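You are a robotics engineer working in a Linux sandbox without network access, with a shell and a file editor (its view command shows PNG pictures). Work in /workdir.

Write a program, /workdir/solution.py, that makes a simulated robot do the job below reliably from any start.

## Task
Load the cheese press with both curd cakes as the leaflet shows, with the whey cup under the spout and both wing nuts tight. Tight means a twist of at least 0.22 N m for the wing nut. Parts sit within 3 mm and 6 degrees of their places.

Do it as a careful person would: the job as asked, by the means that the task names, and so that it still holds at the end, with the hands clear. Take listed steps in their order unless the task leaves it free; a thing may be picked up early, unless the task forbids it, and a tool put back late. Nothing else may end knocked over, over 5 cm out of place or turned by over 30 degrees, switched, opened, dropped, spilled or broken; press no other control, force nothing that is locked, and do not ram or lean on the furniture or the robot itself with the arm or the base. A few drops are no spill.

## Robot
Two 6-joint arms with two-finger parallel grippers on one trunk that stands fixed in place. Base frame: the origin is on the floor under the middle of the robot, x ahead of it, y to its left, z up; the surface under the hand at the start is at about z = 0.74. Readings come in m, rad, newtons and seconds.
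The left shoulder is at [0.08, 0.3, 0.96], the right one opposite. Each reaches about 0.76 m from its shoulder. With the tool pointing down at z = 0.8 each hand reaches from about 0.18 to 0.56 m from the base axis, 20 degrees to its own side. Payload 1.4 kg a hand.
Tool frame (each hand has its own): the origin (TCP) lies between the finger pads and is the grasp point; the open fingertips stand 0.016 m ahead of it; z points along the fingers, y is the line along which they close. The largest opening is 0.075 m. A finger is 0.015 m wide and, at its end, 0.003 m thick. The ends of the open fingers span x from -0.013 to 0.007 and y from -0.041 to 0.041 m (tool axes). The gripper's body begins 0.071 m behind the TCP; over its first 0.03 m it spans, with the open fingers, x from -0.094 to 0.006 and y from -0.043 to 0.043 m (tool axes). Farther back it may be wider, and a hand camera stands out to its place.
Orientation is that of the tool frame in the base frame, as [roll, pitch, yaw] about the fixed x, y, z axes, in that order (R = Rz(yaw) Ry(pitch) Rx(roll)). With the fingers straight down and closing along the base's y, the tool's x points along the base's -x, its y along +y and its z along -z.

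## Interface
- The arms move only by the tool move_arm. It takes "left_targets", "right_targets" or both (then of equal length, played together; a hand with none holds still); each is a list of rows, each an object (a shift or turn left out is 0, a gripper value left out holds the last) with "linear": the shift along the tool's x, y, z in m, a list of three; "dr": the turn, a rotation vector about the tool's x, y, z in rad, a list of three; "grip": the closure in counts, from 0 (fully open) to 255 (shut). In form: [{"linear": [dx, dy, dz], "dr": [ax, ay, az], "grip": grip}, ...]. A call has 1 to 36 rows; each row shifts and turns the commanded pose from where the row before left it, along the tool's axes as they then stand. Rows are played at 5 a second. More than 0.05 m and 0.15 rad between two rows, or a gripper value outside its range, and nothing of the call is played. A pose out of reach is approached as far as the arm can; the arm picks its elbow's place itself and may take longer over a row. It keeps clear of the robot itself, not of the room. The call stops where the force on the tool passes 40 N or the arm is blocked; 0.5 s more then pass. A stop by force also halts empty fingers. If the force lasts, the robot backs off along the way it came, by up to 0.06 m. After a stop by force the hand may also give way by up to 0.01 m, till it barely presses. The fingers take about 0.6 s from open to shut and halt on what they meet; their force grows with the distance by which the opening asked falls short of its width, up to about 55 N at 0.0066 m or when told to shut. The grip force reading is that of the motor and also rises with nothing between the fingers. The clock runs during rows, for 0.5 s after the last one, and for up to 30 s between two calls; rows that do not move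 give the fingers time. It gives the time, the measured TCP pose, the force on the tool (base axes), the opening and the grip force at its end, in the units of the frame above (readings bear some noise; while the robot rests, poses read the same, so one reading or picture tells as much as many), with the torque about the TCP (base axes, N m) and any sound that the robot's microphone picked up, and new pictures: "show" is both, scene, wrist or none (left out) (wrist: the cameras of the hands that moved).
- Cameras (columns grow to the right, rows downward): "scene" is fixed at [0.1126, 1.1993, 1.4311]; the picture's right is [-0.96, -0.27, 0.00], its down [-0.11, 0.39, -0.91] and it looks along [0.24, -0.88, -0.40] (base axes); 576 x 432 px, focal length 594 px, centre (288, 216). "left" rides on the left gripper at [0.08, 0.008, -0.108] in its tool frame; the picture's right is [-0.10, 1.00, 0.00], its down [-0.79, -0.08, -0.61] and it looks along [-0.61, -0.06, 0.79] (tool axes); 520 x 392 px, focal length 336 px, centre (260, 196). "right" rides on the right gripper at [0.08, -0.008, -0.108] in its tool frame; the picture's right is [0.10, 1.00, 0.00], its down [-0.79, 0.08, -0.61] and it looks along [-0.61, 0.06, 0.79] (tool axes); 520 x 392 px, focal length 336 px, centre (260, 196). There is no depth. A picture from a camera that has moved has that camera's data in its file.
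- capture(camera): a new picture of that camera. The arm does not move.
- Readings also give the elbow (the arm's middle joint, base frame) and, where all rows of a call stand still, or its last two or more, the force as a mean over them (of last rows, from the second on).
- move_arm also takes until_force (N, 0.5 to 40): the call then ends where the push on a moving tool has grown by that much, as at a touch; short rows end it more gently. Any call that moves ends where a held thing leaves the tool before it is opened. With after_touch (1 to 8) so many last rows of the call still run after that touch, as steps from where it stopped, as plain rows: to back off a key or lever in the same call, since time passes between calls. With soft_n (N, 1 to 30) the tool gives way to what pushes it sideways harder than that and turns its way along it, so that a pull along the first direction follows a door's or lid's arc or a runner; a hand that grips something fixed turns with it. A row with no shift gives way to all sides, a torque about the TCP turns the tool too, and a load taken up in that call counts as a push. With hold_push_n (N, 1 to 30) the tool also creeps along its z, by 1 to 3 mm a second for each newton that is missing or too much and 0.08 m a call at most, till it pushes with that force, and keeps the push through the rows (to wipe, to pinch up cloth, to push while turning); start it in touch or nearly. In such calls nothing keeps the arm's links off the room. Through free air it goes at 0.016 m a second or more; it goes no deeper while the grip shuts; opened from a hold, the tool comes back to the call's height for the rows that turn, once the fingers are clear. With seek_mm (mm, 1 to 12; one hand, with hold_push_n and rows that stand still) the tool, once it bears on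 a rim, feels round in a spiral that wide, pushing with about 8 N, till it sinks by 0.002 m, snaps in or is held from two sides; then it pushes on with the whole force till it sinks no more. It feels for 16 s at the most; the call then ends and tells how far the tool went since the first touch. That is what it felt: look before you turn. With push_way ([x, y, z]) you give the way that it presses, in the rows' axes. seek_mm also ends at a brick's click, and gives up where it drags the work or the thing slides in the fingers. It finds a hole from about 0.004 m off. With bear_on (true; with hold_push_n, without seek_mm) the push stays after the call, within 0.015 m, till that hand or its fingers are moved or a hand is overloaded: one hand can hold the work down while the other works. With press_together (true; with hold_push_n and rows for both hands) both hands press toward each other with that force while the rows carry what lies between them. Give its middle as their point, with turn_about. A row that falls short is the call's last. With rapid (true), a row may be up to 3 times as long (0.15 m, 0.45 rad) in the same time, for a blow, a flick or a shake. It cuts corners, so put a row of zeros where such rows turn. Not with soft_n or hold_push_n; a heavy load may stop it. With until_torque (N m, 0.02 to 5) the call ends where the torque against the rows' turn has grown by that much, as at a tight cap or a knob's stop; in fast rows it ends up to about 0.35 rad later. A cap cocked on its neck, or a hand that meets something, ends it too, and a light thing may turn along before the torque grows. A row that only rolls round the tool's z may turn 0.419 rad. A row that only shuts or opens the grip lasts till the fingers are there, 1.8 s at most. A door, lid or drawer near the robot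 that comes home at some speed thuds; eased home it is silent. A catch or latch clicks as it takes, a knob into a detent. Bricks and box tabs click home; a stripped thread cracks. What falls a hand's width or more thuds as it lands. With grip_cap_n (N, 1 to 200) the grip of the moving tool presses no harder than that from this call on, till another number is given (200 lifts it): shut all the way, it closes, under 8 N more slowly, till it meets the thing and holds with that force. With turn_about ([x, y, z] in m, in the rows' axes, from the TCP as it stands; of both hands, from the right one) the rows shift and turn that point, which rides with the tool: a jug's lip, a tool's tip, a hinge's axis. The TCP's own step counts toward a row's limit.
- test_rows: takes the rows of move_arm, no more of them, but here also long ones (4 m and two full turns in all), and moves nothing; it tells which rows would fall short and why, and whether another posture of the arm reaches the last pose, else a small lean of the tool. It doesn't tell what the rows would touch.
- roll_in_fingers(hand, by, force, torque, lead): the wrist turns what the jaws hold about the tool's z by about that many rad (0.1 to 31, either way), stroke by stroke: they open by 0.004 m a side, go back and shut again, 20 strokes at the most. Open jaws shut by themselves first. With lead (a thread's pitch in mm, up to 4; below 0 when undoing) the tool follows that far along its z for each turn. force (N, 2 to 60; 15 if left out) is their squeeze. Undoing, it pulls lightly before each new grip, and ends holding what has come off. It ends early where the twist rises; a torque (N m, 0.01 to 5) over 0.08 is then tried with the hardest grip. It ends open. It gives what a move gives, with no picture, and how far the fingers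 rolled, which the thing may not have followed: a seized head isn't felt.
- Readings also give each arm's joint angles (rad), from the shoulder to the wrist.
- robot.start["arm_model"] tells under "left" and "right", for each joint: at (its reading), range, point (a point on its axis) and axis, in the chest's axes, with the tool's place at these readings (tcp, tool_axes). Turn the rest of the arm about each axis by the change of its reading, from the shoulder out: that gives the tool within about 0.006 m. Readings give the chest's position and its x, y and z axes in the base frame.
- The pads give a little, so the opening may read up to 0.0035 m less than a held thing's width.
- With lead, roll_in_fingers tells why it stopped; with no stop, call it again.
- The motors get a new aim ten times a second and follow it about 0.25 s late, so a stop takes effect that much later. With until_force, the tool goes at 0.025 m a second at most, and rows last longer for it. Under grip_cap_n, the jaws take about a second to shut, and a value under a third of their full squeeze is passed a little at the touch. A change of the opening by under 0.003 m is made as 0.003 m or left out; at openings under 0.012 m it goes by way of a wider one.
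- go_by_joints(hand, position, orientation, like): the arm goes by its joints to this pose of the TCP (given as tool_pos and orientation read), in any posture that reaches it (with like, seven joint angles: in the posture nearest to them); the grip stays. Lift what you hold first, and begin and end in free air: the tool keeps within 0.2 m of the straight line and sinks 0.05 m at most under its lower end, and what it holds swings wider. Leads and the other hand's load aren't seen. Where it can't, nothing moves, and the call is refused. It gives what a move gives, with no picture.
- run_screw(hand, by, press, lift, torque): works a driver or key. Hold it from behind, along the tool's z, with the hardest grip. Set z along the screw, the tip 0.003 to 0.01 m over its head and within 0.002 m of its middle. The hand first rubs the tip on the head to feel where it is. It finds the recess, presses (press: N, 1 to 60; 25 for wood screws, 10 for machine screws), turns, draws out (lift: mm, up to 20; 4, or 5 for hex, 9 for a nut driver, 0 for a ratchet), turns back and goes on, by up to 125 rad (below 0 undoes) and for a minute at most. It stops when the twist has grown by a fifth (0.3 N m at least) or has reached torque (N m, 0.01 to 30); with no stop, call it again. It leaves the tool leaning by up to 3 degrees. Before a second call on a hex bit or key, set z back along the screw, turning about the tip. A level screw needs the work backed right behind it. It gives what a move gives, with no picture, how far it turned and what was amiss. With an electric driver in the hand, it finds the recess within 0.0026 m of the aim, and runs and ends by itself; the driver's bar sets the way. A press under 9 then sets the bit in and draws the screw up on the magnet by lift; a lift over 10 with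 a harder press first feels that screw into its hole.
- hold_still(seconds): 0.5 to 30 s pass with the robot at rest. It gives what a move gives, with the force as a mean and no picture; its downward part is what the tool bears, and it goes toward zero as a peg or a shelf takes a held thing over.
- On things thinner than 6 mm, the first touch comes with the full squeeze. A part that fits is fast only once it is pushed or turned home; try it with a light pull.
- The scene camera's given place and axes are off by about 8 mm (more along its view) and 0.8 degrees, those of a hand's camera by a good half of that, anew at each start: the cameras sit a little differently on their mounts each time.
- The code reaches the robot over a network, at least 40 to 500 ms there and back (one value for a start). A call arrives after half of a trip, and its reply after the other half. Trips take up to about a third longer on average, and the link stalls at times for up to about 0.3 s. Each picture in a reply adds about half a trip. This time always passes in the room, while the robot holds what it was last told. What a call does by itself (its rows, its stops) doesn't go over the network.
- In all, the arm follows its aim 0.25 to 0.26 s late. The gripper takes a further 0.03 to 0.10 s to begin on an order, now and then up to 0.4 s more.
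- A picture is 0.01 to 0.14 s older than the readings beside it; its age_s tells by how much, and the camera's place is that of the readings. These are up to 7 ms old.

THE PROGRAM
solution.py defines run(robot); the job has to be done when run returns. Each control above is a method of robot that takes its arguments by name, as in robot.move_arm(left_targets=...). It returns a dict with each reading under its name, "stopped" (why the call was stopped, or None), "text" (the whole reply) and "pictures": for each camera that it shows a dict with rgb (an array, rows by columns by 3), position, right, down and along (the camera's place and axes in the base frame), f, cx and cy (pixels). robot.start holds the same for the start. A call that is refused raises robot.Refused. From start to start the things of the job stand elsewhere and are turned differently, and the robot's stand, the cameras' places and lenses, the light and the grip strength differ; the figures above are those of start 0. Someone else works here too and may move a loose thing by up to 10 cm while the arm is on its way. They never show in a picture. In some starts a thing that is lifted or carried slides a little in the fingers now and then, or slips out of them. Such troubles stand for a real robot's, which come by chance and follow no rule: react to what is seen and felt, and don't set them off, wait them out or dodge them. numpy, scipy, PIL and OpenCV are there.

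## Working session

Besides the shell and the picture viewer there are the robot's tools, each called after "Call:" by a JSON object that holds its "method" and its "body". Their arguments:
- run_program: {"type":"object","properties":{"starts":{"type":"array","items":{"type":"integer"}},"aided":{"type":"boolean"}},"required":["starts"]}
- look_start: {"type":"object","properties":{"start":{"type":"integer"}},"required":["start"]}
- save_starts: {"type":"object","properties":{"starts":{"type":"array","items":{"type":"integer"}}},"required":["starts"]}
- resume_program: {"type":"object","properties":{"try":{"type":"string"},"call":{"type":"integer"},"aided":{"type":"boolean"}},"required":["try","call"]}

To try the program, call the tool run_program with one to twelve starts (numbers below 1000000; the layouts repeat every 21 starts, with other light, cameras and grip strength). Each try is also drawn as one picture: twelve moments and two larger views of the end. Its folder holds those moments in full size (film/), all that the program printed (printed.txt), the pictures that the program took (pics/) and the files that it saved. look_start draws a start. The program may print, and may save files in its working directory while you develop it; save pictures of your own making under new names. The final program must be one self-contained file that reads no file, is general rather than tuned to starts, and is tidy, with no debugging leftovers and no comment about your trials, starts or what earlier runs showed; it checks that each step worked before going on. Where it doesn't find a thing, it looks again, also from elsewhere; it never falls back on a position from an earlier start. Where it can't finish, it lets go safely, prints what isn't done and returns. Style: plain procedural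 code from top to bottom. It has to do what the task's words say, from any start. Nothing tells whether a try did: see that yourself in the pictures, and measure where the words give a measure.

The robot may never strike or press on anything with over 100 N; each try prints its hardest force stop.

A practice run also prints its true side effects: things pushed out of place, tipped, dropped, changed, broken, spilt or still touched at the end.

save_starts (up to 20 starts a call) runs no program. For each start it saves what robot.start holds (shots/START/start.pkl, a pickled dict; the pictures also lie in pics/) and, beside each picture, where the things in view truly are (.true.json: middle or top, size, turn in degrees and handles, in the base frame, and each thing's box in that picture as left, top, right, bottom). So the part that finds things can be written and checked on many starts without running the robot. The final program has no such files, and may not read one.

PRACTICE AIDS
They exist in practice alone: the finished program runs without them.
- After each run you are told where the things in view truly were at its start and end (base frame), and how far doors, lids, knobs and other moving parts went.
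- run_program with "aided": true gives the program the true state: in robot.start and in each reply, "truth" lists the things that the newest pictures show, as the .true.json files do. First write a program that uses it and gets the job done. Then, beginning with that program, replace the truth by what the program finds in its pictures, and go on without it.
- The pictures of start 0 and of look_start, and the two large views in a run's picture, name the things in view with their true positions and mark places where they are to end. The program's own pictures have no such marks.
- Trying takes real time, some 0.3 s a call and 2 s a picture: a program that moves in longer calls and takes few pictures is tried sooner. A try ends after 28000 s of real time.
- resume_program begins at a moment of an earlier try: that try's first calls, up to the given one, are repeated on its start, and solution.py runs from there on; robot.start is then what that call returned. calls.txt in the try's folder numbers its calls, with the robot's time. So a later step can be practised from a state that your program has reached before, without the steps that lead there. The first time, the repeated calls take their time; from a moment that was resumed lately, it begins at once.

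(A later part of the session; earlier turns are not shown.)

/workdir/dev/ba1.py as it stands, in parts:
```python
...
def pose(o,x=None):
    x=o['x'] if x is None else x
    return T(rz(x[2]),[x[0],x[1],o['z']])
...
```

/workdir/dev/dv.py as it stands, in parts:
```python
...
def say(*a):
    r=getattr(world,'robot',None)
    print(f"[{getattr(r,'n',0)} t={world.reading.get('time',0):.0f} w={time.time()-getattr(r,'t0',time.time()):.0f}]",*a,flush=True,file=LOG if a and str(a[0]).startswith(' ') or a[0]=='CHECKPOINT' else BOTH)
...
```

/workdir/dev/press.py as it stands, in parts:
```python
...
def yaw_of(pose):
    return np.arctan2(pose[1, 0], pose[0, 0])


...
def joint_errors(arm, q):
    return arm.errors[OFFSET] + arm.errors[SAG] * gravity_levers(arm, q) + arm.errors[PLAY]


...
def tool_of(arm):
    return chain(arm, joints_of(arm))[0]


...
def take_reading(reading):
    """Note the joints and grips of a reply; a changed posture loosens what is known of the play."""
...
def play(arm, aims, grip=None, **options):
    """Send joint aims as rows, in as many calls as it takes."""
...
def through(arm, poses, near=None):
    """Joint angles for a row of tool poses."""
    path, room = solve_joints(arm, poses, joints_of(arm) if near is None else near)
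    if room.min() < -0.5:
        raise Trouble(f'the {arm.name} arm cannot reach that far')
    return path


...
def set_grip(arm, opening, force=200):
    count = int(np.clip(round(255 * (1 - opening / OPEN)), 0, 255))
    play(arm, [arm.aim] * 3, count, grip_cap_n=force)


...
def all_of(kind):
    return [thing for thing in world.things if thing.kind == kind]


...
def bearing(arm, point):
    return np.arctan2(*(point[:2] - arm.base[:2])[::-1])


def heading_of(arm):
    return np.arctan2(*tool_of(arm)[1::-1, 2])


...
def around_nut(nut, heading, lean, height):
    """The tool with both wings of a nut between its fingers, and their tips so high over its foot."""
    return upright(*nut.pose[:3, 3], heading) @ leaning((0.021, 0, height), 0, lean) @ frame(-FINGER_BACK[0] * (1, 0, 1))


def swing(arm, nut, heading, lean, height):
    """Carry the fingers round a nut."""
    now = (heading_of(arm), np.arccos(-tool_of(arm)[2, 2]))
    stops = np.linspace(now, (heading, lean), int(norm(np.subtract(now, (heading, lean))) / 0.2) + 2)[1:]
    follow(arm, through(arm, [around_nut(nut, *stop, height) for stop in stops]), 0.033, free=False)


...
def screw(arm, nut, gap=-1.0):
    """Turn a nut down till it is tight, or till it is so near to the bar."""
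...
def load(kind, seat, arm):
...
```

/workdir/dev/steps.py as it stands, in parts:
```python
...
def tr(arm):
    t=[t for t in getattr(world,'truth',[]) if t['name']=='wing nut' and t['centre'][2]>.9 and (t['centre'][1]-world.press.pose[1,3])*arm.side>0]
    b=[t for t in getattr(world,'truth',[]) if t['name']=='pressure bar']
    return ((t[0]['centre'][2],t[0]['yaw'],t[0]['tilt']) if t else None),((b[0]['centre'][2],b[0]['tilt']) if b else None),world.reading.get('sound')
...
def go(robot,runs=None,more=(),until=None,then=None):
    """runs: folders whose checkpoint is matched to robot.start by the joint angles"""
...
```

View /workdir/runs/026_start3/film.png

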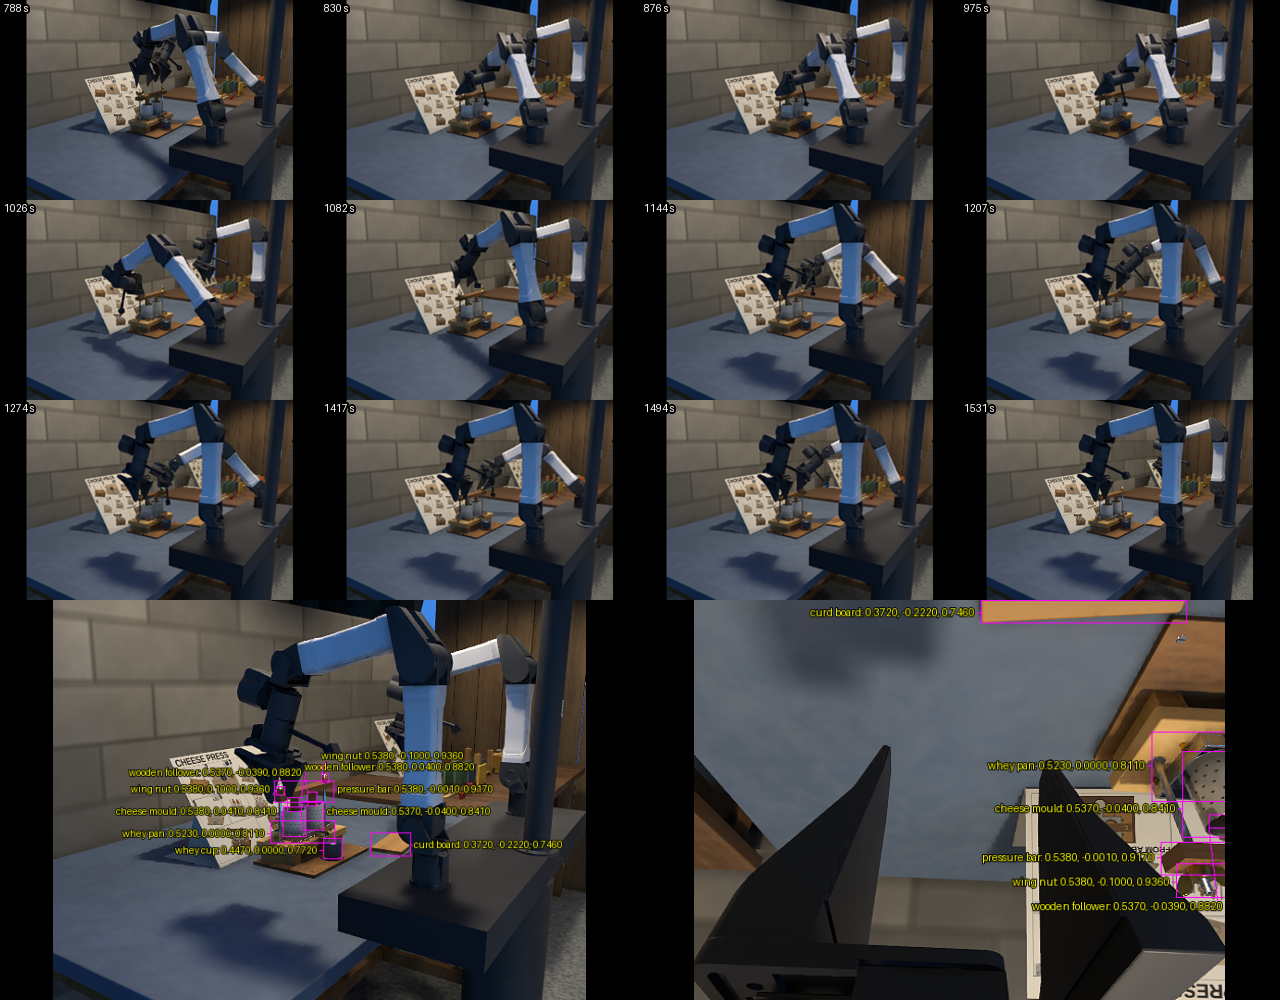

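```bash
cd /workdir/runs/027_start3; grep -v 'grip\|look\|turns' trace.txt | sed 's/ w=[0-9]*//; s/, None)//' | cut -c1-150 | head -60; python - <<'EOF'
import pickle
log=pickle.load(open('log.pkl','rb'));print({k for m,kw,r in log for k in r}-set(log[0][2]))
EOF
```

```text
[716 t=1531] resumed /workdir/runs/026_start3/ck_end.pkl 0.0
[721 t=1539]  LOOSEN bar
[723 t=1548]  stroke left [30.53 64.91] 0.0264 ((0.936, 65.0, 0), (0.917, 0)
[727 t=1552]    twist 15 0.347 0.0256 13.6 ((0.936, 64.0, 0), (0.917, 0)
[732 t=1558]    twist 19.5 0.485 0.0235 15.3 ((0.936, 62.0, 0), (0.917, 0)
[737 t=1563]    twist 25.35 0.677 0.0175 21.1 ((0.936, 53.0, 0), (0.917, 0)
[739 t=1567]    5 5.4 0.04 [-1.5, 0.8, -0.6] 0.0157 ((0.936, 22.0, 0), (0.917, 0)
[740 t=1570]    -21 -20.5 0.06 [-3.1, 0.8, -0.2] 0.0156 ((0.936, -4.0, 0), (0.917, 0)
[741 t=1572]    -47 -46.9 0.06 [-1.5, 0.7, 1.1] 0.0156 ((0.936, -30.0, 0), (0.916, 0)
[742 t=1575]    -73 -72.9 0.08 [-0.3, 0.3, 0.8] 0.0156 ((0.936, -56.0, 0), (0.917, 0)
[743 t=1578]    -91 -90.6 1.1 [2.0, -2.3, 1.0] 0.0168 ((0.936, -69.0, 0), (0.916, 0)
[746 t=1584]  free nut est [532.2  98.7 936.4] yaw -67.8 tilt 0.0 | true [538. 100. 936.] yaw -69.0 tilt 0 0.0002 False
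[748 t=1592]  stroke left [ 44.53 -67.81] 0.0398 ((0.936, -69.0, 0), (0.917, 0)
[752 t=1596]    twist 15 0.139 0.0397 13.1 ((0.936, -69.0, 0), (0.917, 0)
[757 t=1602]    twist 19.5 0.186 0.0397 15.6 ((0.936, -69.0, 0), (0.917, 0)
[762 t=1607]    twist 25.35 0.226 0.0396 21.8 ((0.936, -69.0, 0), (0.917, 0)
[767 t=1612]    twist 32.955000000000005 0.383 0.0395 32.0 ((0.936, -69.0, 0), (0.917, 0)
[772 t=1618]    twist 42.84150000000001 0.507 0.0394 42.6 ((0.936, -69.0, 0), (0.917, 0)
[777 t=1623]    twist 55.693950000000015 0.599 0.0394 53.9 ((0.936, -69.0, 0), (0.917, 0)
[780 t=1630]  free nut est [532.2  98.8 936.5] yaw 112.2 tilt 0.0 | true [538. 100. 936.] yaw -69.0 tilt 0 0.0002 False
[782 t=1638]  stroke left [ 44.53 112.21] 0.0397 ((0.936, -69.0, 0), (0.917, 0)
[786 t=1642]    twist 15 0.163 0.0397 13.3 ((0.936, -69.0, 0), (0.917, 0)
[791 t=1648]    twist 19.5 0.18 0.0397 15.2 ((0.936, -69.0, 0), (0.917, 0)
[796 t=1653]    twist 25.35 0.242 0.0396 21.2 ((0.936, -69.0, 0), (0.917, 0)
[801 t=1658]    twist 32.955000000000005 0.371 0.0395 31.6 ((0.936, -69.0, 0), (0.917, 0)
[806 t=1664]    twist 42.84150000000001 0.528 0.0394 42.2 ((0.936, -69.0, 0), (0.917, 0)
[811 t=1669]    twist 55.693950000000015 0.62 0.0394 53.9 ((0.936, -69.0, 0), (0.917, 0)
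[814 t=1675]  free nut est [532.3  98.9 936.4] yaw 112.0 tilt 0.0 | true [538. 100. 936.] yaw -69.0 tilt 0 0.0002 False
[815 t=1680] CHECKPOINT over
{"left joints allow a turn about the tool's z of", 'right_mean force', 'taken', 'left_mean force'}
```

```bash
cd /workdir; cat > solution.py <<'EOF'
import sys; sys.path.insert(0,'/workdir/dev')
from steps import *
def tw(arm,nut):
    lever=tool_of(arm)[:3,3]-nut.pose[:3,3];r=world.reading;return round((r[arm.name+'_wrist_torque']+np.cross(lever,r[arm.name+'_contact_force']))[2],2)
def st(arm,nut):
    mid=bearing(arm,nut.pose[:3,3]);h=min(mid+SWING,mid-SWING+(yaw_of(nut.pose)-.3-mid+SWING)%np.pi)
    swing(arm,nut,h,TURNING,.005);set_grip(arm,0,40);say('shut',arm.name,np.degrees(h),arm.opening,tw(arm,nut),tr(arm))
    while h>mid-SWING:
        q0,q1=through(arm,[around_nut(nut,a,TURNING,.005) for a in(h,h-.1)]);h-=.1
        a=led(arm,q1-joint_errors(arm,q1),np.sign(q1-q0));play(arm,[a]);t1=tw(arm,nut);o=arm.opening
        take_reading(world.robot.hold_still(seconds=1.5))
        say('h',round(np.degrees(h)),round(np.degrees(heading_of(arm)),1),t1,tw(arm,nut),o,arm.opening,world.reading[arm.name+'_contact_force'],tr(arm)[:2])
        if t1>1.0: break
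    set_grip(arm,.06);swing(arm,nut,mid,LOOKING,.007);return True
def over():
    P.stroke=st
    P.screw(world.arms[0],max(all_of('nut'),key=lambda t:t.pose[1,3]))
    P.screw(world.arms[1],min(all_of('nut'),key=lambda t:t.pose[1,3]))
def run(robot): go(robot,['026_start3'],[('over',over)],then='over')
EOF
```

```text
(no output)
```

Call:
{"method": "resume_program", "body": {"try": "026_start3", "call": 716, "aided": true}}

```text
start 3: the program ran to its end; ended at 1600 s after 35 calls; force stops 0; side effects: press nut is still touched; picture: runs/028_start3/film.png
truly, at the start (base frame, m): whey pan middle [0.557, 0.231, 0.749], turned -91.0 degrees; cheese mould middle [0.333, 0.226, 0.775], turned -74.0 degrees; curd cake middle [0.367, -0.18, 0.774], turned -84.0 degrees; wooden follower middle [0.509, -0.181, 0.767], turned -89.0 degrees; cheese mould middle [0.449, 0.21, 0.775], turned -91.0 degrees; curd cake middle [0.377, -0.263, 0.774], turned -84.0 degrees; wooden follower middle [0.614, -0.313, 0.767], turned -98.0 degrees; pressure bar middle [0.543, -0.384, 0.748], turned -2.0 degrees; whey cup middle [0.54, 0.435, 0.762], turned -80.0 degrees; wing nut middle [0.389, -0.479, 0.751], turned -80.0 degrees; wing nut middle [0.638, -0.464, 0.751], turned -77.0 degrees; curd board middle [0.372, -0.222, 0.746], turned -84.0 degrees
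truly, at the end (base frame, m): whey pan middle [0.523, 0.0, 0.811], turned -91.0 degrees; cheese mould middle [0.538, 0.041, 0.841], turned -5.0 degrees; wooden follower middle [0.537, -0.04, 0.882], turned -140.0 degrees; cheese mould middle [0.538, -0.04, 0.841], turned -82.0 degrees; wooden follower middle [0.538, 0.041, 0.882], turned -48.0 degrees; pressure bar middle [0.538, -0.001, 0.917], turned 90.0 degrees; whey cup middle [0.447, 0.0, 0.772], turned -66.0 degrees; wing nut middle [0.538, 0.1, 0.936], turned 21.0 degrees; wing nut middle [0.538, -0.1, 0.936], turned -75.0 degrees; press leaflet middle [0.753, 0.007, 0.873], turned -86.0 degrees; curd board middle [0.372, -0.222, 0.746], turned -84.0 degrees
[716 t=1531 w=0] resumed /workdir/runs/026_start3/ck_end.pkl 0.0
[723 t=1548 w=17] shut left 44.53157827722614 0.0155 -0.05 ((0.936, 59.0, 0), (0.917, 0), None)
[725 t=1551 w=23] h 39 38.7 0.09 0.1 0.0155 0.0154 [1.9, -4.1, -0.6] ((0.936, 55.0, 0), (0.917, 0))
[727 t=1554 w=29] h 33 33.1 0.08 0.07 0.0155 0.0155 [1.3, -4.0, -0.8] ((0.936, 49.0, 0), (0.917, 0))
[729 t=1556 w=35] h 27 27.6 0.14 0.04 0.0154 0.0154 [2.2, -2.2, -1.4] ((0.936, 44.0, 0), (0.917, 0))
[731 t=1559 w=42] h 22 21.8 0.09 0.04 0.0154 0.0154 [2.1, -2.2, -1.2] ((0.936, 38.0, 0), (0.917, 0))
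[733 t=1562 w=48] h 16 15.9 0.09 0.1 0.0154 0.0154 [3.0, -2.1, -0.2] ((0.936, 32.0, 0), (0.917, 0))
[735 t=1565 w=55] h 10 10.8 0.69 0.47 0.0157 0.0157 [2.3, -3.5, -1.5] ((0.936, 28.0, 0), (0.917, 0))
[737 t=1568 w=64] h 4 5.4 0.76 0.61 0.0166 0.0165 [3.9, -3.9, -0.6] ((0.936, 26.0, 0), (0.917, 0))
[739 t=1571 w=71] h -1 0.1 1.02 0.67 0.0166 0.0166 [1.5, -4.1, -2.1] ((0.936, 21.0, 0), (0.917, 0))
[750 t=1598 w=96] shut right 90.42604791661046 0.0325 0.66 ((0.936, -42.0, 0), (0.917, 0), None)
[751 t=1600 w=100] FAILED Trouble('the right arm stopped in row 1 (right hand): the held thing left the tool; the commanded pose is now the measured one') ['over:18', 'screw:1574', 'st:10', 'play:835']
```

```bash
cd /workdir; ls; ls dev dev/src; wc -l dev/src/*; ls runs | tail -20; df -h /workdir | tail -1
```

```text
dev
pics
runs
shots
solution.py
start0
dev:
__pycache__
ba0.py
ba1.py
ba2.py
build.sh
crop.py
d1.pkl
d2.pkl
dv.py
edge.py
ex1.py
fing.py
gz.py
kin1.py
lib0.py
lib1.py
m.png
m2.png
mont.py
plot.py
pp.py
press.py
rep_010_start1.pkl
rep_010_start14.pkl
rep_010_start2.pkl
rep_011_start0.pkl
rep_011_start1.pkl
shapes.py
src
src_v1
steps.py
t1.py
t_bar.py
t_cal.py
t_err.py
t_feas.py
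t_fing.py
t_kp.py
t_lag.py
t_nut.py
t_plan.py
t_rep.py
t_rep2.py
t_rep3.py
t_shape.py
t_shape2.py
t_shape3.py
t_shape4.py
t_shape5.py
t_shape6.py
t_thr.py
t_views.py
t_z.py
z.png
z2.png
zoom.py

dev/src:
10_head.py
20_shapes.py
25_parts.py
30_arm.py
40_vision.py
45_search.py
50_motion.py
60_look.py
70_plan.py
80_handle.py
84_bar.py
86_nuts.py
90_job.py
   92 dev/src/10_head.py
  125 dev/src/20_shapes.py
   67 dev/src/25_parts.py
  192 dev/src/30_arm.py
  213 dev/src/40_vision.py
  125 dev/src/45_search.py
  206 dev/src/50_motion.py
  119 dev/src/60_look.py
   78 dev/src/70_plan.py
  117 dev/src/80_handle.py
  131 dev/src/84_bar.py
  111 dev/src/86_nuts.py
   43 dev/src/90_job.py
 1619 total
013_start0
013_start1
014_start1
015_start1
016_start1
017_start0
017_start14
017_start2
017_start3
018_start3
019_start3
020_start3
021_start3
022_start3
023_start3
024_start3
025_start3
026_start3
027_start3
028_start3
/dev/vda        252G  3.3G   78G   5% /
```

```bash
cd /workdir/dev; cat src/10_head.py src/86_nuts.py
```

```text
"""Load the cheese press: cup, pan, moulds, cakes, followers, bar and wing nuts.

The hand cameras do all the measuring.  The edges of simple solid models are fitted to each
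picture, and one Kalman filter keeps the places of the parts together with the errors of the
arms and of the camera mounts.  Units are metres, radians and newtons.
"""
import heapq

import cv2
import numpy as np
from numpy.linalg import inv, norm
from scipy.spatial import ConvexHull
from scipy.spatial.transform import Rotation

TABLE = 0.74
OPEN = 0.075
JOINTS = [0, 1, 3, 4, 5, 6]
UP = np.array([0.0, 0.0, 1.0])


class Record:
    """Named values."""

    def __init__(self, **values):
        vars(self).update(values)


class Trouble(Exception):
    """A step that did not work."""


world = Record()


# ---------------------------------------------------------------- rigid motions

def frame(position=(0, 0, 0), turn=(0, 0, 0)):
    pose = np.eye(4)
    pose[:3, :3] = Rotation.from_rotvec(turn).as_matrix()
    pose[:3, 3] = position
    return pose


def upright(x, y, z, yaw=0.0):
    return frame((x, y, z), (0, 0, yaw))


def leaning(position, heading, lean, spin=0.0):
    """Tool pose whose fingers lean from straight down toward the heading."""
    return (frame(position, (0, 0, heading)) @ frame(turn=(0, np.pi - lean, 0))
            @ frame(turn=(0, 0, spin)))


def shifted(pose, by):
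    pose = np.array(pose)
    pose[..., :3, 3] += by
    return pose


def carry(pose, points):
    return points @ np.swapaxes(pose[..., :3, :3], -1, -2) + pose[..., None, :3, 3]


def turn_of(matrix):
    return Rotation.from_matrix(matrix[..., :3, :3]).as_rotvec()


def yaw_of(pose):
    return np.arctan2(pose[1, 0], pose[0, 0])


def tilt_of(pose):
    return np.arccos(np.clip(pose[2, 2], -1, 1))


def wrapped(angle, period=2 * np.pi):
    return (angle + period / 2) % period - period / 2


def unit(vectors):
    return vectors / np.maximum(norm(vectors, axis=-1, keepdims=True), 1e-12)


def cross_matrix(v):
    return np.cross(np.eye(3), v)


def adjoint(pose):
    rot = pose[:3, :3]
    return np.block([[rot, cross_matrix(pose[:3, 3]) @ rot], [np.zeros((3, 3)), rot]])


# ---------------------------------------------------------------- the wing nuts

THREAD_START = 0.192
ON_ROD = np.array([0.0004, 0.0004, 0.0005, 0.003, 0.003, 0.03])
LOOKING, TURNING = 0.84, 1.36
SWING = 1.18
ON_HUB = 0.0205
TIGHT = 0.38


def bearing(arm, point):
    return np.arctan2(*(point[:2] - arm.base[:2])[::-1])


def heading_of(arm):
    return np.arctan2(*tool_of(arm)[1::-1, 2])


def gap_under(nut):
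    return (inv(world.bar.pose) @ nut.pose)[2, 3] - 0.016


def around_nut(nut, heading, lean, height):
    """The tool with both wings of a nut between its fingers, and their tips so high over its foot."""
    return upright(*nut.pose[:3, 3], heading) @ leaning((0.021, 0, height), 0, lean) @ frame(-FINGER_BACK[0] * (1, 0, 1))


def swing(arm, nut, heading, lean, height):
    """Carry the fingers round a nut."""
    now = (heading_of(arm), np.arccos(-tool_of(arm)[2, 2]))
    stops = np.linspace(now, (heading, lean), int(norm(np.subtract(now, (heading, lean))) / 0.2) + 2)[1:]
    follow(arm, through(arm, [around_nut(nut, *stop, height) for stop in stops]), 0.033, free=False)


def see_nut(arm, nut):
    """Measure how high a nut is on its rod and how it is turned."""
    view = take_view(arm)
    measure(view, world.press, 0.5, True)
    measure(view, world.bar, 0.5, True)
    on_press = inv(world.press.pose) @ nut.pose
    height, yaw = min(on_press[2, 3], THREAD_START), yaw_of(on_press)
    others, turns = blockers(view, nut), np.radians(np.arange(-90, 90, 7.5))
    fits = [fit_edges(view, nut.shape, inv(camera_of(view)) @ rod_frame(arm.side, height, yaw + turn),
                      np.diag(np.square(ON_ROD * (1.5, 1.5, 1.5, 1, 1, 1))), others) for turn in turns]
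    scores = [fit.share - 0.05 * abs(turn) if fit else 0 for fit, turn in zip(fits, turns)]
    say(' turns', np.round(np.sort(scores)[::-1][:4], 2), np.degrees(turns[np.argsort(scores)[::-1][:4]]))
    best = np.argmax(scores)
    if scores[best] < 0.5:
        raise Trouble(f'the {arm.name} nut is not seen on its rod')
    reset_thing(nut, rod_frame(arm.side, height, yaw + turns[best] + fits[best].x[5]), ON_ROD)
    measure(view, nut, 0.5)
    savepic(overlay(view), arm.name[0])


def twist_on(arm, nut):
    """The torque with which the nut resists being tightened."""
    twists = []
    for _ in range(4):
        take_reading(world.robot.hold_still(seconds=0.5))
        lever = tool_of(arm)[:3, 3] - nut.pose[:3, 3]
        twists.append((world.reading[arm.name + '_wrist_torque'] + np.cross(lever, world.reading[arm.name + '_contact_force']))[2])
    return np.mean(twists)


def stroke(arm, nut):
    """Turn a nut by up to half a turn; tells whether it is tight.  The fingers shut on the wings
    at a slant and swing round.  A tight nut pries them apart, so their squeeze limits the twist."""
    middle = bearing(arm, nut.pose[:3, 3])
    end = middle - SWING
    heading = min(end + 0.2 + (yaw_of(nut.pose) - 0.6 - end - 0.2) % np.pi, middle + SWING)
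    step = 0.45 if gap_under(nut) < 0.0015 else 3
    height = 0.002 if gap_under(nut) > 0.006 else 0.004
    swing(arm, nut, heading, TURNING, 0.005)
    force, tight = 15, False
    set_grip(arm, 0, force)
    say(' stroke', arm.name, np.degrees([heading, yaw_of(nut.pose)]), arm.opening, tr(arm))
    while True:
        if arm.opening < ON_HUB and heading > end:
            heading = max(heading - step, end)
            swing(arm, nut, heading, TURNING, height)
            say('  ', round(np.degrees(heading)), round(np.degrees(heading_of(arm)), 1), world.reading[arm.name + '_wrist_torque'][2], world.reading[arm.name + '_contact_force'], arm.opening, tr(arm))
            continue
        if arm.opening < ON_HUB:
            break
        twist = twist_on(arm, nut)
        say('   twist', force, round(twist, 3), arm.opening, world.reading[arm.name + '_grasp_force'], tr(arm))
        tight = twist > TIGHT
        if tight or force > 50:
            break
        force *= 1.3
        set_grip(arm, 0, force)
    nut.pose = upright(*nut.pose[:3, 3], heading_of(arm) + np.arcsin(min(arm.opening / 0.046, 1)))
    set_grip(arm, 0.06)
    swing(arm, nut, middle, LOOKING, 0.007)
    see_nut(arm, nut)
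    say(' free', tell(nut), round(gap_under(nut), 4), tight)
    return tight


def screw(arm, nut, gap=-1.0):
    """Turn a nut down till it is tight, or till it is so near to the bar."""
    rest(other_than(arm))
    set_grip(arm, 0.06)
    travel(arm, backed(around_nut(nut, bearing(arm, nut.pose[:3, 3]), LOOKING, 0.007), 0.06))
    sight(arm, nut)
    follow(arm, straight(arm, backed(tool_of(arm), -0.06)), 0.012)
    see_nut(arm, nut)
    for _ in range(30):
        if gap_under(nut) < gap or stroke(arm, nut):
            return follow(arm, straight(arm, backed(tool_of(arm), 0.06)), 0.012)
    raise Trouble(f'the {arm.name} nut does not go down')
```

```bash
cd /workdir/dev; cat src/20_shapes.py src/25_parts.py src/30_arm.py
```

```text
# ---------------------------------------------------------------- solid models

def block(corners, lines=()):
    """A convex solid, with the polylines of it that show in pictures."""
    corners = np.array(corners, float)
    hull = ConvexHull(corners)
    return Record(planes=np.unique(hull.equations.round(6), axis=0), faces=corners[hull.simplices],
                  lines=[np.array(line, float) for line in lines])


def box(x0, x1, y0, y1, z0, z1, shows='tsb'):
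    """Shows its top, side and bottom edges as the letters say."""
    ring = [(x0, y0), (x1, y0), (x1, y1), (x0, y1), (x0, y0)]
    top, bottom = [(x, y, z1) for x, y in ring], [(x, y, z0) for x, y in ring]
    lines = [top] * ('t' in shows) + [bottom] * ('b' in shows)
    return block(top + bottom, lines + list(zip(top[1:], bottom[1:])) * ('s' in shows))


def polar(x, y, radius, z, angle):
    return np.c_[x + radius * np.cos(angle), y + radius * np.sin(angle), z + 0 * angle]


def circle(x, y, radius, z, count=48):
    return polar(x, y, radius, z, np.linspace(0, 2 * np.pi, count + 1))


def tube(x, y, inner, outer, z0, z1, shows='tsb', profile=None):
    """An upright tube; besides the letters of a box, i is its inner rim and f its inner foot.
    Its side may show as a turned profile of (radius, height)."""
    profile = np.array(profile or [(outer, z0), (outer, z1)])
    rims = dict(t=profile[-1], b=profile[0], i=(inner, z1), f=(inner, z0))
    return Record(size=(x, y, inner, outer, z0, z1), sides=[(x, y, profile)] * ('s' in shows),
                  lines=[circle(x, y, *rims[key]) for key in shows if key in rims])


def along_lines(lines, step):
    """Evenly spaced points on polylines, and the directions there."""
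    points, ways = [np.zeros((0, 3))], [np.zeros((0, 3))]
    for line in lines:
        legs = np.diff(line, axis=0)
        ends = np.r_[0, np.cumsum(norm(legs, axis=1))]
        count = max(1, round(ends[-1] / step))
        at = (np.arange(count) + 0.5) * ends[-1] / count
        leg = np.searchsorted(ends, at) - 1
        points.append(line[leg] + unit(legs[leg]) * (at - ends[leg])[:, None])
        ways.append(unit(legs[leg]))
    return np.vstack(points), np.vstack(ways)


def skin_of(solid, step):
    """Points that cover the outside of a solid."""
    if hasattr(solid, 'size'):
        x, y, _, outer, z0, z1 = solid.size
        return np.vstack([circle(x, y, outer, z, int(6.3 * outer / step) + 4)
                          for z in np.linspace(z0, z1, int((z1 - z0) / step) + 2)])
    count = int(np.ptp(solid.faces, axis=1).max() / step) + 2
    mix = np.array([(a, b, count - a - b) for a in range(count + 1) for b in range(count + 1 - a)])
    points = (mix @ solid.faces / count).reshape(-1, 3)
    points = points[np.unique(np.round(points / step), axis=0, return_index=True)[1]]
    return np.vstack([points, np.unique(solid.faces.reshape(-1, 3), axis=0)])


def model(*solids, step=0.009, gleam=0.0):
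    blocks = [s.planes for s in solids if hasattr(s, 'planes')]
    most = max([len(planes) for planes in blocks], default=1)
    points, ways = along_lines([line for s in solids for line in s.lines], 0.001)
    skin = np.vstack([skin_of(s, step) for s in solids])
    return Record(
        planes=np.array([np.resize(planes, (most, 4)) for planes in blocks]).reshape(-1, most, 4),
        tubes=np.array([s.size for s in solids if hasattr(s, 'size')]).reshape(-1, 6),
        sides=[side for s in solids for side in getattr(s, 'sides', ())],
        points=points, ways=ways, skin=skin, low=skin.min(0), high=skin.max(0), gleam=gleam, squeeze=np.eye(3))


def squeezed(shape, along, ratio):
    return Record(**{**vars(shape), 'squeeze': np.eye(3) - (1 - ratio) * np.outer(along, along)})


def outline(shape, eye):
    """Edge points and their directions, with the sides of round solids as the eye sees them."""
    lines, eye = [], eye @ inv(shape.squeeze)
    for x, y, profile in shape.sides:
        toward, away = np.arctan2(eye[1] - y, eye[0] - x), np.hypot(eye[0] - x, eye[1] - y)
        (radius, z), (out, up) = profile[:-1].T, np.diff(profile, axis=0).T
        spread = np.arccos(np.clip((radius + out / (up + 1e-9) * (eye[2] - z)) / away, -1, 1))
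        for s in SIDES:
            lines += [polar(x, y, *profile[k:k + 2].T, toward + s * spread[k]) for k in np.flatnonzero(np.sin(spread) > 0.01)]
            lines += [polar(x, y, *profile[k + 1], toward + s * np.linspace(*spread[k:k + 2], 16))
                      for k in np.flatnonzero(np.diff(spread))]
    points, ways = along_lines(lines, 0.001)
    return np.vstack([shape.points, points]) @ shape.squeeze, np.vstack([shape.ways, ways]) @ shape.squeeze


def covered(shape, points, eye, grow):
    """Which points the shape, grown a little, hides from the eye."""
    points, ray = points @ inv(shape.squeeze), (eye - points) @ inv(shape.squeeze)
    normals, level = shape.planes[..., :3], shape.planes[..., 3] - grow
    rate = np.tensordot(ray, normals, (1, 2)) + 1e-12
    cut = -(np.tensordot(points, normals, (1, 2)) + level) / rate
    inside = np.where(rate > 0, cut, 1).min(2, initial=1) - np.where(rate < 0, cut, 0).max(2, initial=0)

    x, y, inner, outer, z0, z1 = shape.tubes.T
    ends = (np.stack([z0 - grow, z1 + grow])[:, None] - points[:, 2:]) / (ray[:, 2:] + 1e-12)
    first, last = np.maximum(ends.min(0), 0), np.minimum(ends.max(0), 1)
    dx, dy = points[:, :1] - x, points[:, 1:2] - y
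    flat = ray[:, :1] ** 2 + ray[:, 1:2] ** 2 + 1e-12
    nearest = -(dx * ray[:, :1] + dy * ray[:, 1:2]) / flat
    chords = []
    for radius in (outer + grow, np.maximum(inner - grow, 0) * (inner > 0)):
        half = np.sqrt(np.maximum(nearest ** 2 - (dx ** 2 + dy ** 2 - radius ** 2) / flat, 0))
        chords.append(np.maximum(np.minimum(last, nearest + half) - np.maximum(first, nearest - half), 0))
    return np.hstack([inside, chords[0] - chords[1]]).max(1) * norm(ray, axis=1) > 0.0003


def distance(shape, points):
    """Distance of points from the shape; negative inside."""
    to_blocks = (np.tensordot(points, shape.planes[..., :3], (1, 2)) + shape.planes[..., 3]).max(2)
    x, y, inner, outer, z0, z1 = shape.tubes.T
    radius = np.hypot(points[:, :1] - x, points[:, 1:2] - y)
    side = np.maximum(radius - outer, np.where(inner > 0, inner - radius, -1))
    end = np.maximum(z0 - points[:, 2:], points[:, 2:] - z1)
    to_tubes = np.where(np.minimum(side, end) > 0, np.hypot(side, end), np.maximum(side, end))
    return np.hstack([to_blocks, to_tubes]).min(1)


# ---------------------------------------------------------------- the parts and the hand

PLATE = 0.010
BED = 0.062
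ROD_Y = 0.100
ROD_TOP = 0.210
CUP_X = -0.0893
MOULD_Y = 0.040
SIDES = (1, -1)

PRESS = model(
    box(-0.124, 0.0623, -0.1343, 0.1343, 0.002, PLATE, 'tb'),
    box(-0.058, 0.058, -0.1245, 0.1245, 0.0434, BED),
    tube(CUP_X, 0, 0.0254, 0.0309, PLATE, 0.0165, 'tbif'),
    *[box(-0.05, 0.05, s * 0.1 - 0.015, s * 0.1 + 0.015, PLATE, 0.0434, '') for s in SIDES],
    *[tube(0, s * ROD_Y, 0, 0.00385, BED, ROD_TOP, 'ts') for s in SIDES],
    *[tube(0, s * ROD_Y, 0, 0.0089, BED, 0.064, 't') for s in SIDES],
    *[tube(a * x, s * y, 0, 0.0026, BED, 0.0696, 'sb')
      for a in SIDES for s in SIDES for x, y in ((0.0491, 0.055), (0.0278, 0.0873))])

PAN = model(
    box(-0.0437, 0.0437, -0.0825, 0.0825, 0, 0.0037, 't'),
    box(0.0416, 0.0437, -0.0825, 0.0825, 0.0037, 0.0175, 't'),
    box(-0.0749, -0.0437, -0.0116, 0.0116, 0, 0.0037, 't'),
    *[box(-0.0437, 0.0437, s * 0.0804, s * 0.0825, 0.0037, 0.0175, 't') for s in SIDES],
    *[box(-0.0437, -0.0416, s * 0.0123, s * 0.0825, 0.0037, 0.0175, 't') for s in SIDES],
    *[box(-0.0749, -0.0437, s * 0.0095, s * 0.0116, 0.0037, 0.0119, 't') for s in SIDES],
    *[tube(0, s * MOULD_Y, 0.0306, 0.0334, 0.0037, 0.0079, 'tif') for s in SIDES], gleam=0.55)

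WING = np.array([(8, 2.8), (15.8, 5.5), (21.8, 14.4), (20.2, 21.2), (18.1, 22.1), (11.2, 20.1), (8, 12)]) / 1000
WINGS = [[[(s * x, y, z) for x, z in WING] for y in (-0.0019, 0.0019)] for s in SIDES]
CAKE = [(0, 0), (0.0225, 0), (0.0247, 0.0014), (0.0255, 0.004), (0.0255, 0.041), (0.0248, 0.0434), (0.0229, 0.0452), (0, 0.0452)]

SHAPES = dict(
    press=PRESS,
    pan=PAN,
    cup=model(tube(0, 0, 0.0215, 0.0245, 0.0015, 0.044, 'tsbi'), tube(0, 0, 0, 0.023, 0, 0.002, '')),
    mould=model(tube(0, 0, 0.0281, 0.0296, 0, 0.070, 'tsbi'), tube(0, 0, 0, 0.0281, 0, 0.0035, '')),
    board=model(box(-0.085, 0.085, -0.045, 0.045, 0, 0.012)),
    cake=model(tube(0, 0, 0, 0.0255, 0.004, 0.041, 's', CAKE), tube(0, 0, 0, 0.0225, 0, 0.045, '')),
    follower=model(tube(0, 0, 0, 0.026, 0.001, 0.0118), tube(0, 0, 0, 0.011, 0.0142, 0.054),
                   tube(0, 0, 0, 0.0105, 0, 0.014, '')),
    bar=model(box(-0.12, 0.12, -0.016, 0.016, 0, 0.016),
              *[tube(s * ROD_Y, 0, 0, 0.0048, 0.0159, 0.016, 't') for s in SIDES]),
    nut=model(tube(0, 0, 0.004, 0.00885, 0, 0.0122, 'tsbi'), *[block(np.vstack(faces), faces) for faces in WINGS]))

WEIGHTS = dict(cup=1.1, pan=2.5, mould=0.4, cake=0.9, follower=0.3, bar=0.8, nut=0.3)

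# A finger as (x, y, z) from its gripping face: its thick straight back and its thin slanted edge.
FINGER_BACK = np.array([(6.5, 2.6, 15.5), (6.7, 3.0, 11.5), (6.7, 4.3, 6.5), (6.7, 6.2, -3.5),
                        (6.7, 7.8, -14.5), (6.7, 12.5, -24), (6.7, 15.5, -32.5),
                        (6.7, 18.4, -39.5), (6.7, 21.3, -45.5), (6.7, 24.7, -53.5)]) / 1000
FINGER_EDGE = np.array([(6.5, 0.2, 15.8), (-3, 0.2, 15.5), (-6.1, 0.1, 13.5), (-8.8, 0.1, 10.2),
                        (-14.6, 0, 4.5), (-19.5, 0.3, -1.8), (-25, 0.7, -7.5), (-32.4, 1, -16),
                        (-40, 1.5, -24.2), (-50, 2.2, -34.5)]) / 1000
FINGER_TIP = np.vstack([FINGER_BACK[:5], FINGER_EDGE[:8], [(0.0067, 0, -0.016), (-0.0324, 0.004, -0.016)]])
FINGER_ROOT = np.vstack([FINGER_BACK[4:], FINGER_EDGE[7:], [(0.0067, 0, -0.016), (0.0067, 0.002, -0.066),
                         (0.0067, 0.025, -0.066), (-0.088, 0.003, -0.066), (-0.088, 0.015, -0.066)]])
FINGERS = [model(block(FINGER_TIP * (1, s, 1), [FINGER_EDGE * (1, s, 1), FINGER_BACK * (1, s, 1)]),
                 block(FINGER_ROOT * (1, s, 1)), step=0.007) for s in SIDES]
PALM = model(box(-0.094, 0.006, -0.048, 0.048, -0.101, -0.064, ''),
             tube(-0.044, 0, 0, 0.032, -0.2, -0.101, ''),
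             box(-0.145, -0.075, -0.032, 0.032, -0.205, -0.135, ''), step=0.018)
CAMERA = model(box(0.068, 0.108, -0.024, 0.024, -0.138, -0.098, ''),
               box(-0.015, 0.07, -0.01, 0.01, -0.132, -0.112, ''), step=0.014)


# ---------------------------------------------------------------- arm kinematics

# An arm's unknowns in the filter: joint offsets, sag under gravity, what these two leave over
# in the present posture, how the arm stands on the trunk, and how the camera sits on the hand.
OFFSET, SAG, PLAY, STAND, MOUNT = [slice(k, k + 6) for k in range(0, 30, 6)]
PLAY_SPREAD = np.array([1, 1, 1.2, 1.5, 1.5, 1.5]) / 1000
ARM_SPREAD = np.r_[10, 15, 15, 40, 25, 45, 0, 15, 15, 25, 30, 0, 1000 * PLAY_SPREAD,
                   4, 2.5, 2, 4, 9, 0, 4, 4, 6, 8, 8, 8] / 1000
ARM_USUAL = np.r_[[0] * 6, 0, 19, 5, 88, 0, 0, [0] * 10, -15, [0] * 7] / 1000

# A joint's aim has to lead its angle.  The lead is made of an offset, gravity, the pull of the
# cables, the load, friction, friction from gravity, and an offset and a friction of the posture.
DRIVE_USUAL = np.array([(0, 0, 0, 22, 7.5, 0, 0, 0), (0, -10, 0, 22, 5, 58, 0, 0), (0, 0, 0, 18, 8, 38, 0, 0),
                        (0, 0, 4, 50, 21, 25, 0, 0), (0, 0, 5, 70, 20, 20, 0, 0), (0, 0, 5.5, 70, 15, 0, 0, 0)]) / 1000
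DRIVE_SPREAD = np.array([(1, 0, 1, 6, 1.5, 0, 2, 1.5), (2, 8, 3, 8, 2, 8, 3, 2), (3, 10, 3, 7, 3, 10, 4.5, 2.5),
                         (2, 20, 4, 25, 3, 20, 4, 2.5), (1, 20, 3, 30, 3, 20, 1.5, 2), (1, 0, 3, 30, 3, 0, 2, 2)]) / 1000


def add_unknowns(spread):
    """Make room in the filter; returns the indices of the new unknowns."""
    first = len(world.cov)
    world.cov = np.pad(world.cov, (0, len(spread)))
    world.cov[first:, first:] = np.diag(np.square(spread))
    return np.arange(first, len(world.cov))


def make_arm(name, side):
    given = world.reading['arm_model'][name]
    chest = np.array(world.reading['chest position'])
    axes = unit(np.array(given['axis'])[JOINTS])
    points = np.array(given['point'])[JOINTS] + chest
    screws = np.zeros((6, 4, 4))
    screws[:, :3, :3] = [cross_matrix(axis) for axis in axes]
    screws[:, :3, 3] = np.cross(points, axes)
    along = unit(np.array([-0.6093, -0.0597 * side, 0.7907]))
    right = unit(np.array([-0.098 * side, 1, 0]))
    mount = frame((0.0808, 0.008 * side, -0.1082), turn_of(np.c_[right, np.cross(along, right), along]))
    at = np.array(given['at'])[JOINTS]
    return Record(
        name=name, side=side, base=points[0], axes=axes, points=points, screws=screws, at=at,
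        zero=frame(np.array(given['tcp']) + chest, turn_of(np.array(given['tool_axes']).T)),
        limits=np.array(given['range'])[JOINTS].T, mount=mount, errors=ARM_USUAL.copy(),
        index=add_unknowns(ARM_SPREAD), stand=np.eye(4), q=at, aim=at, astray=0, opening=OPEN, held=None,
        drive=DRIVE_USUAL.copy(), drive_cov=np.eye(8) * DRIVE_SPREAD[:, None] ** 2)


def chain(arm, q):
    """Tool pose at joint angles, and the tool's shift and turn for each joint."""
    angle = (q - arm.at)[..., None, None]
    links = np.eye(4) + np.sin(angle) * arm.screws + (1 - np.cos(angle)) * (arm.screws @ arm.screws)
    links[..., 0, :, :] = arm.stand @ links[..., 0, :, :]
    for joint in range(1, 6):
        links[..., joint, :, :] = links[..., joint - 1, :, :] @ links[..., joint, :, :]
    pose = links[..., 5, :, :] @ arm.zero
    axes = (links[..., :3, :3] @ arm.axes[..., None])[..., 0]
    points = (links[..., :3, :3] @ arm.points[..., None])[..., 0] + links[..., :3, 3]
    shifts = np.cross(axes, pose[..., None, :3, 3] - points)
    return pose, np.swapaxes(np.concatenate([shifts, axes], -1), -1, -2)


def gravity_levers(arm, q, point=(-0.044, 0, -0.12)):
    pose, rates = chain(arm, q)
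    middle = pose[..., :3, :3] @ point
    return -rates[..., 2, :] - np.cross(np.swapaxes(rates[..., 3:, :], -1, -2), middle[..., None, :])[..., 2]


def joint_errors(arm, q):
    return arm.errors[OFFSET] + arm.errors[SAG] * gravity_levers(arm, q) + arm.errors[PLAY]


def joints_of(arm):
    """The true joint angles, as far as they are known."""
    return arm.q + joint_errors(arm, arm.q)


def tool_of(arm):
    return chain(arm, joints_of(arm))[0]


def mount_of(arm):
    return arm.mount @ frame(*arm.errors[MOUNT].reshape(2, 3))


def tool_twists(arm):
    """How the tool shifts and turns, in its own axes, with each unknown of the filter."""
    pose, rates = chain(arm, joints_of(arm))
    rates = np.kron(np.eye(2), pose[:3, :3].T) @ rates
    twists = np.zeros((6, len(world.cov)))
    twists[:, arm.index[:STAND.stop]] = np.hstack([rates, rates * gravity_levers(arm, arm.q), rates,
                                                   adjoint(inv(pose) @ frame(arm.base))])
    return twists


def solve_joints(arm, poses, near=None):
    """Joint angles for tool poses, and how far each is from the nearest limit (< 0: no solution)."""
    poses = np.reshape(poses, (-1, 4, 4))
    if near is None:
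        wrist = carry(poses, np.array([[-0.044, 0, -0.166]]))[:, 0] - arm.base
        near = np.tile([0, 0.4, 1.5, 0.6, 1.57, 0], (len(poses), 1))
        near[:, 0] = np.arctan2(wrist[:, 1], wrist[:, 0]) * arm.axes[0, 2]
    q = np.broadcast_to(near, (len(poses), 6)).copy()
    low, high = arm.limits + np.outer((0.26, 0), np.eye(6)[2])
    weight = np.array([1, 1, 1, 0.25, 0.25, 0.25])
    for _ in range(25):
        now, rates = chain(arm, q)
        miss = np.c_[poses[:, :3, 3] - now[:, :3, 3], turn_of(poses @ np.swapaxes(now * (1, 1, 1, 0), 1, 2))] * weight
        if np.abs(miss).max() < 1e-5:
            break
        rates = rates * weight[:, None]
        across = np.swapaxes(rates, 1, 2)
        step = np.linalg.solve(across @ rates + 2e-5 * np.eye(6), across @ miss[..., None])[..., 0]
        q = np.clip(q + step / np.maximum(1, np.abs(step).max(1, keepdims=True) / 0.4), low, high)
    room = np.minimum(q - low - (0, 0, 0.1, 0, 0, 0), high - q).min(1) - 0.06
    return q, np.where(norm(miss, axis=1) < 3e-4, room, -1.0)


def take_reading(reading):
    """Note the joints and grips of a reply; a changed posture loosens what is known of the play."""
    world.reading = reading
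    for arm in world.arms:
        q = np.array(reading[arm.name + '_joint angles'])[JOINTS]
        change = np.abs(q - arm.q)
        kept = np.exp(-norm(change) - 0.15 * np.minimum(change / 0.004, 1) ** 2)
        play = arm.index[PLAY]
        world.cov[play] *= kept[:, None]
        world.cov[:, play] *= kept
        world.cov[play, play] += (1 - kept ** 2) * PLAY_SPREAD ** 2
        arm.errors[PLAY] *= kept
        arm.q, arm.opening = q, reading[arm.name + '_grip_width']


# ---------------------------------------------------------------- things

def add_thing(kind, pose, spread):
    thing = Record(kind=kind, shape=SHAPES[kind], pose=pose, holder=None, index=add_unknowns(spread),
                   done=False, share=None)
    world.things.append(thing)
    return thing


def reset_thing(thing, pose, spread, holder=None):
    """Forget what was known: the pose is in the holder's tool frame, or in the base frame."""
    thing.pose, thing.holder = pose, holder
    world.cov[thing.index] = 0
    world.cov[:, thing.index] = 0
    world.cov[np.ix_(thing.index, thing.index)] = np.diag(np.square(spread)) if np.ndim(spread) == 1 else spread


def place_of(thing):
    return tool_of(thing.holder) @ thing.pose if thing.holder else thing.pose


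def thing_twists(thing):
    twists = np.zeros((6, len(world.cov)))
    twists[:, thing.index] = np.eye(6)
    return twists + adjoint(inv(thing.pose)) @ tool_twists(thing.holder) if thing.holder else twists


def loosen(thing, spread, axes=np.eye(4)):
    """Allow for a thing having moved by about so much, along and about the axes of a frame in it."""
    moves = adjoint(axes) * spread
    world.cov[np.ix_(thing.index, thing.index)] += moves @ moves.T


def hand_over(thing, holder):
    """From now on the thing rides with this arm, or stands free."""
    twists, place = thing_twists(thing), place_of(thing)
    if thing.holder:
        thing.holder.held = None
    thing.holder, thing.pose, thing.shape = holder, place, SHAPES[thing.kind]
    if holder:
        holder.held, thing.pose = thing, inv(tool_of(holder)) @ place
        twists -= adjoint(inv(thing.pose)) @ tool_twists(holder)
    change = np.eye(len(world.cov))
    change[thing.index] = twists
    world.cov = change @ world.cov @ change.T


def hand_parts(opening):
    """The solids of a hand in its tool frame."""
    fingers = [(shape, frame((0, s * opening / 2, 0))) for shape, s in zip(FINGERS, SIDES)]
    return fingers + [(PALM, np.eye(4)), (CAMERA, np.eye(4))]


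def correct(change):
    for arm in world.arms:
        arm.errors += change[arm.index]
        arm.stand = frame(arm.base) @ frame(*arm.errors[STAND].reshape(2, 3)) @ frame(-arm.base)
    for thing in world.things:
        thing.pose = thing.pose @ frame(*change[thing.index].reshape(2, 3))
```

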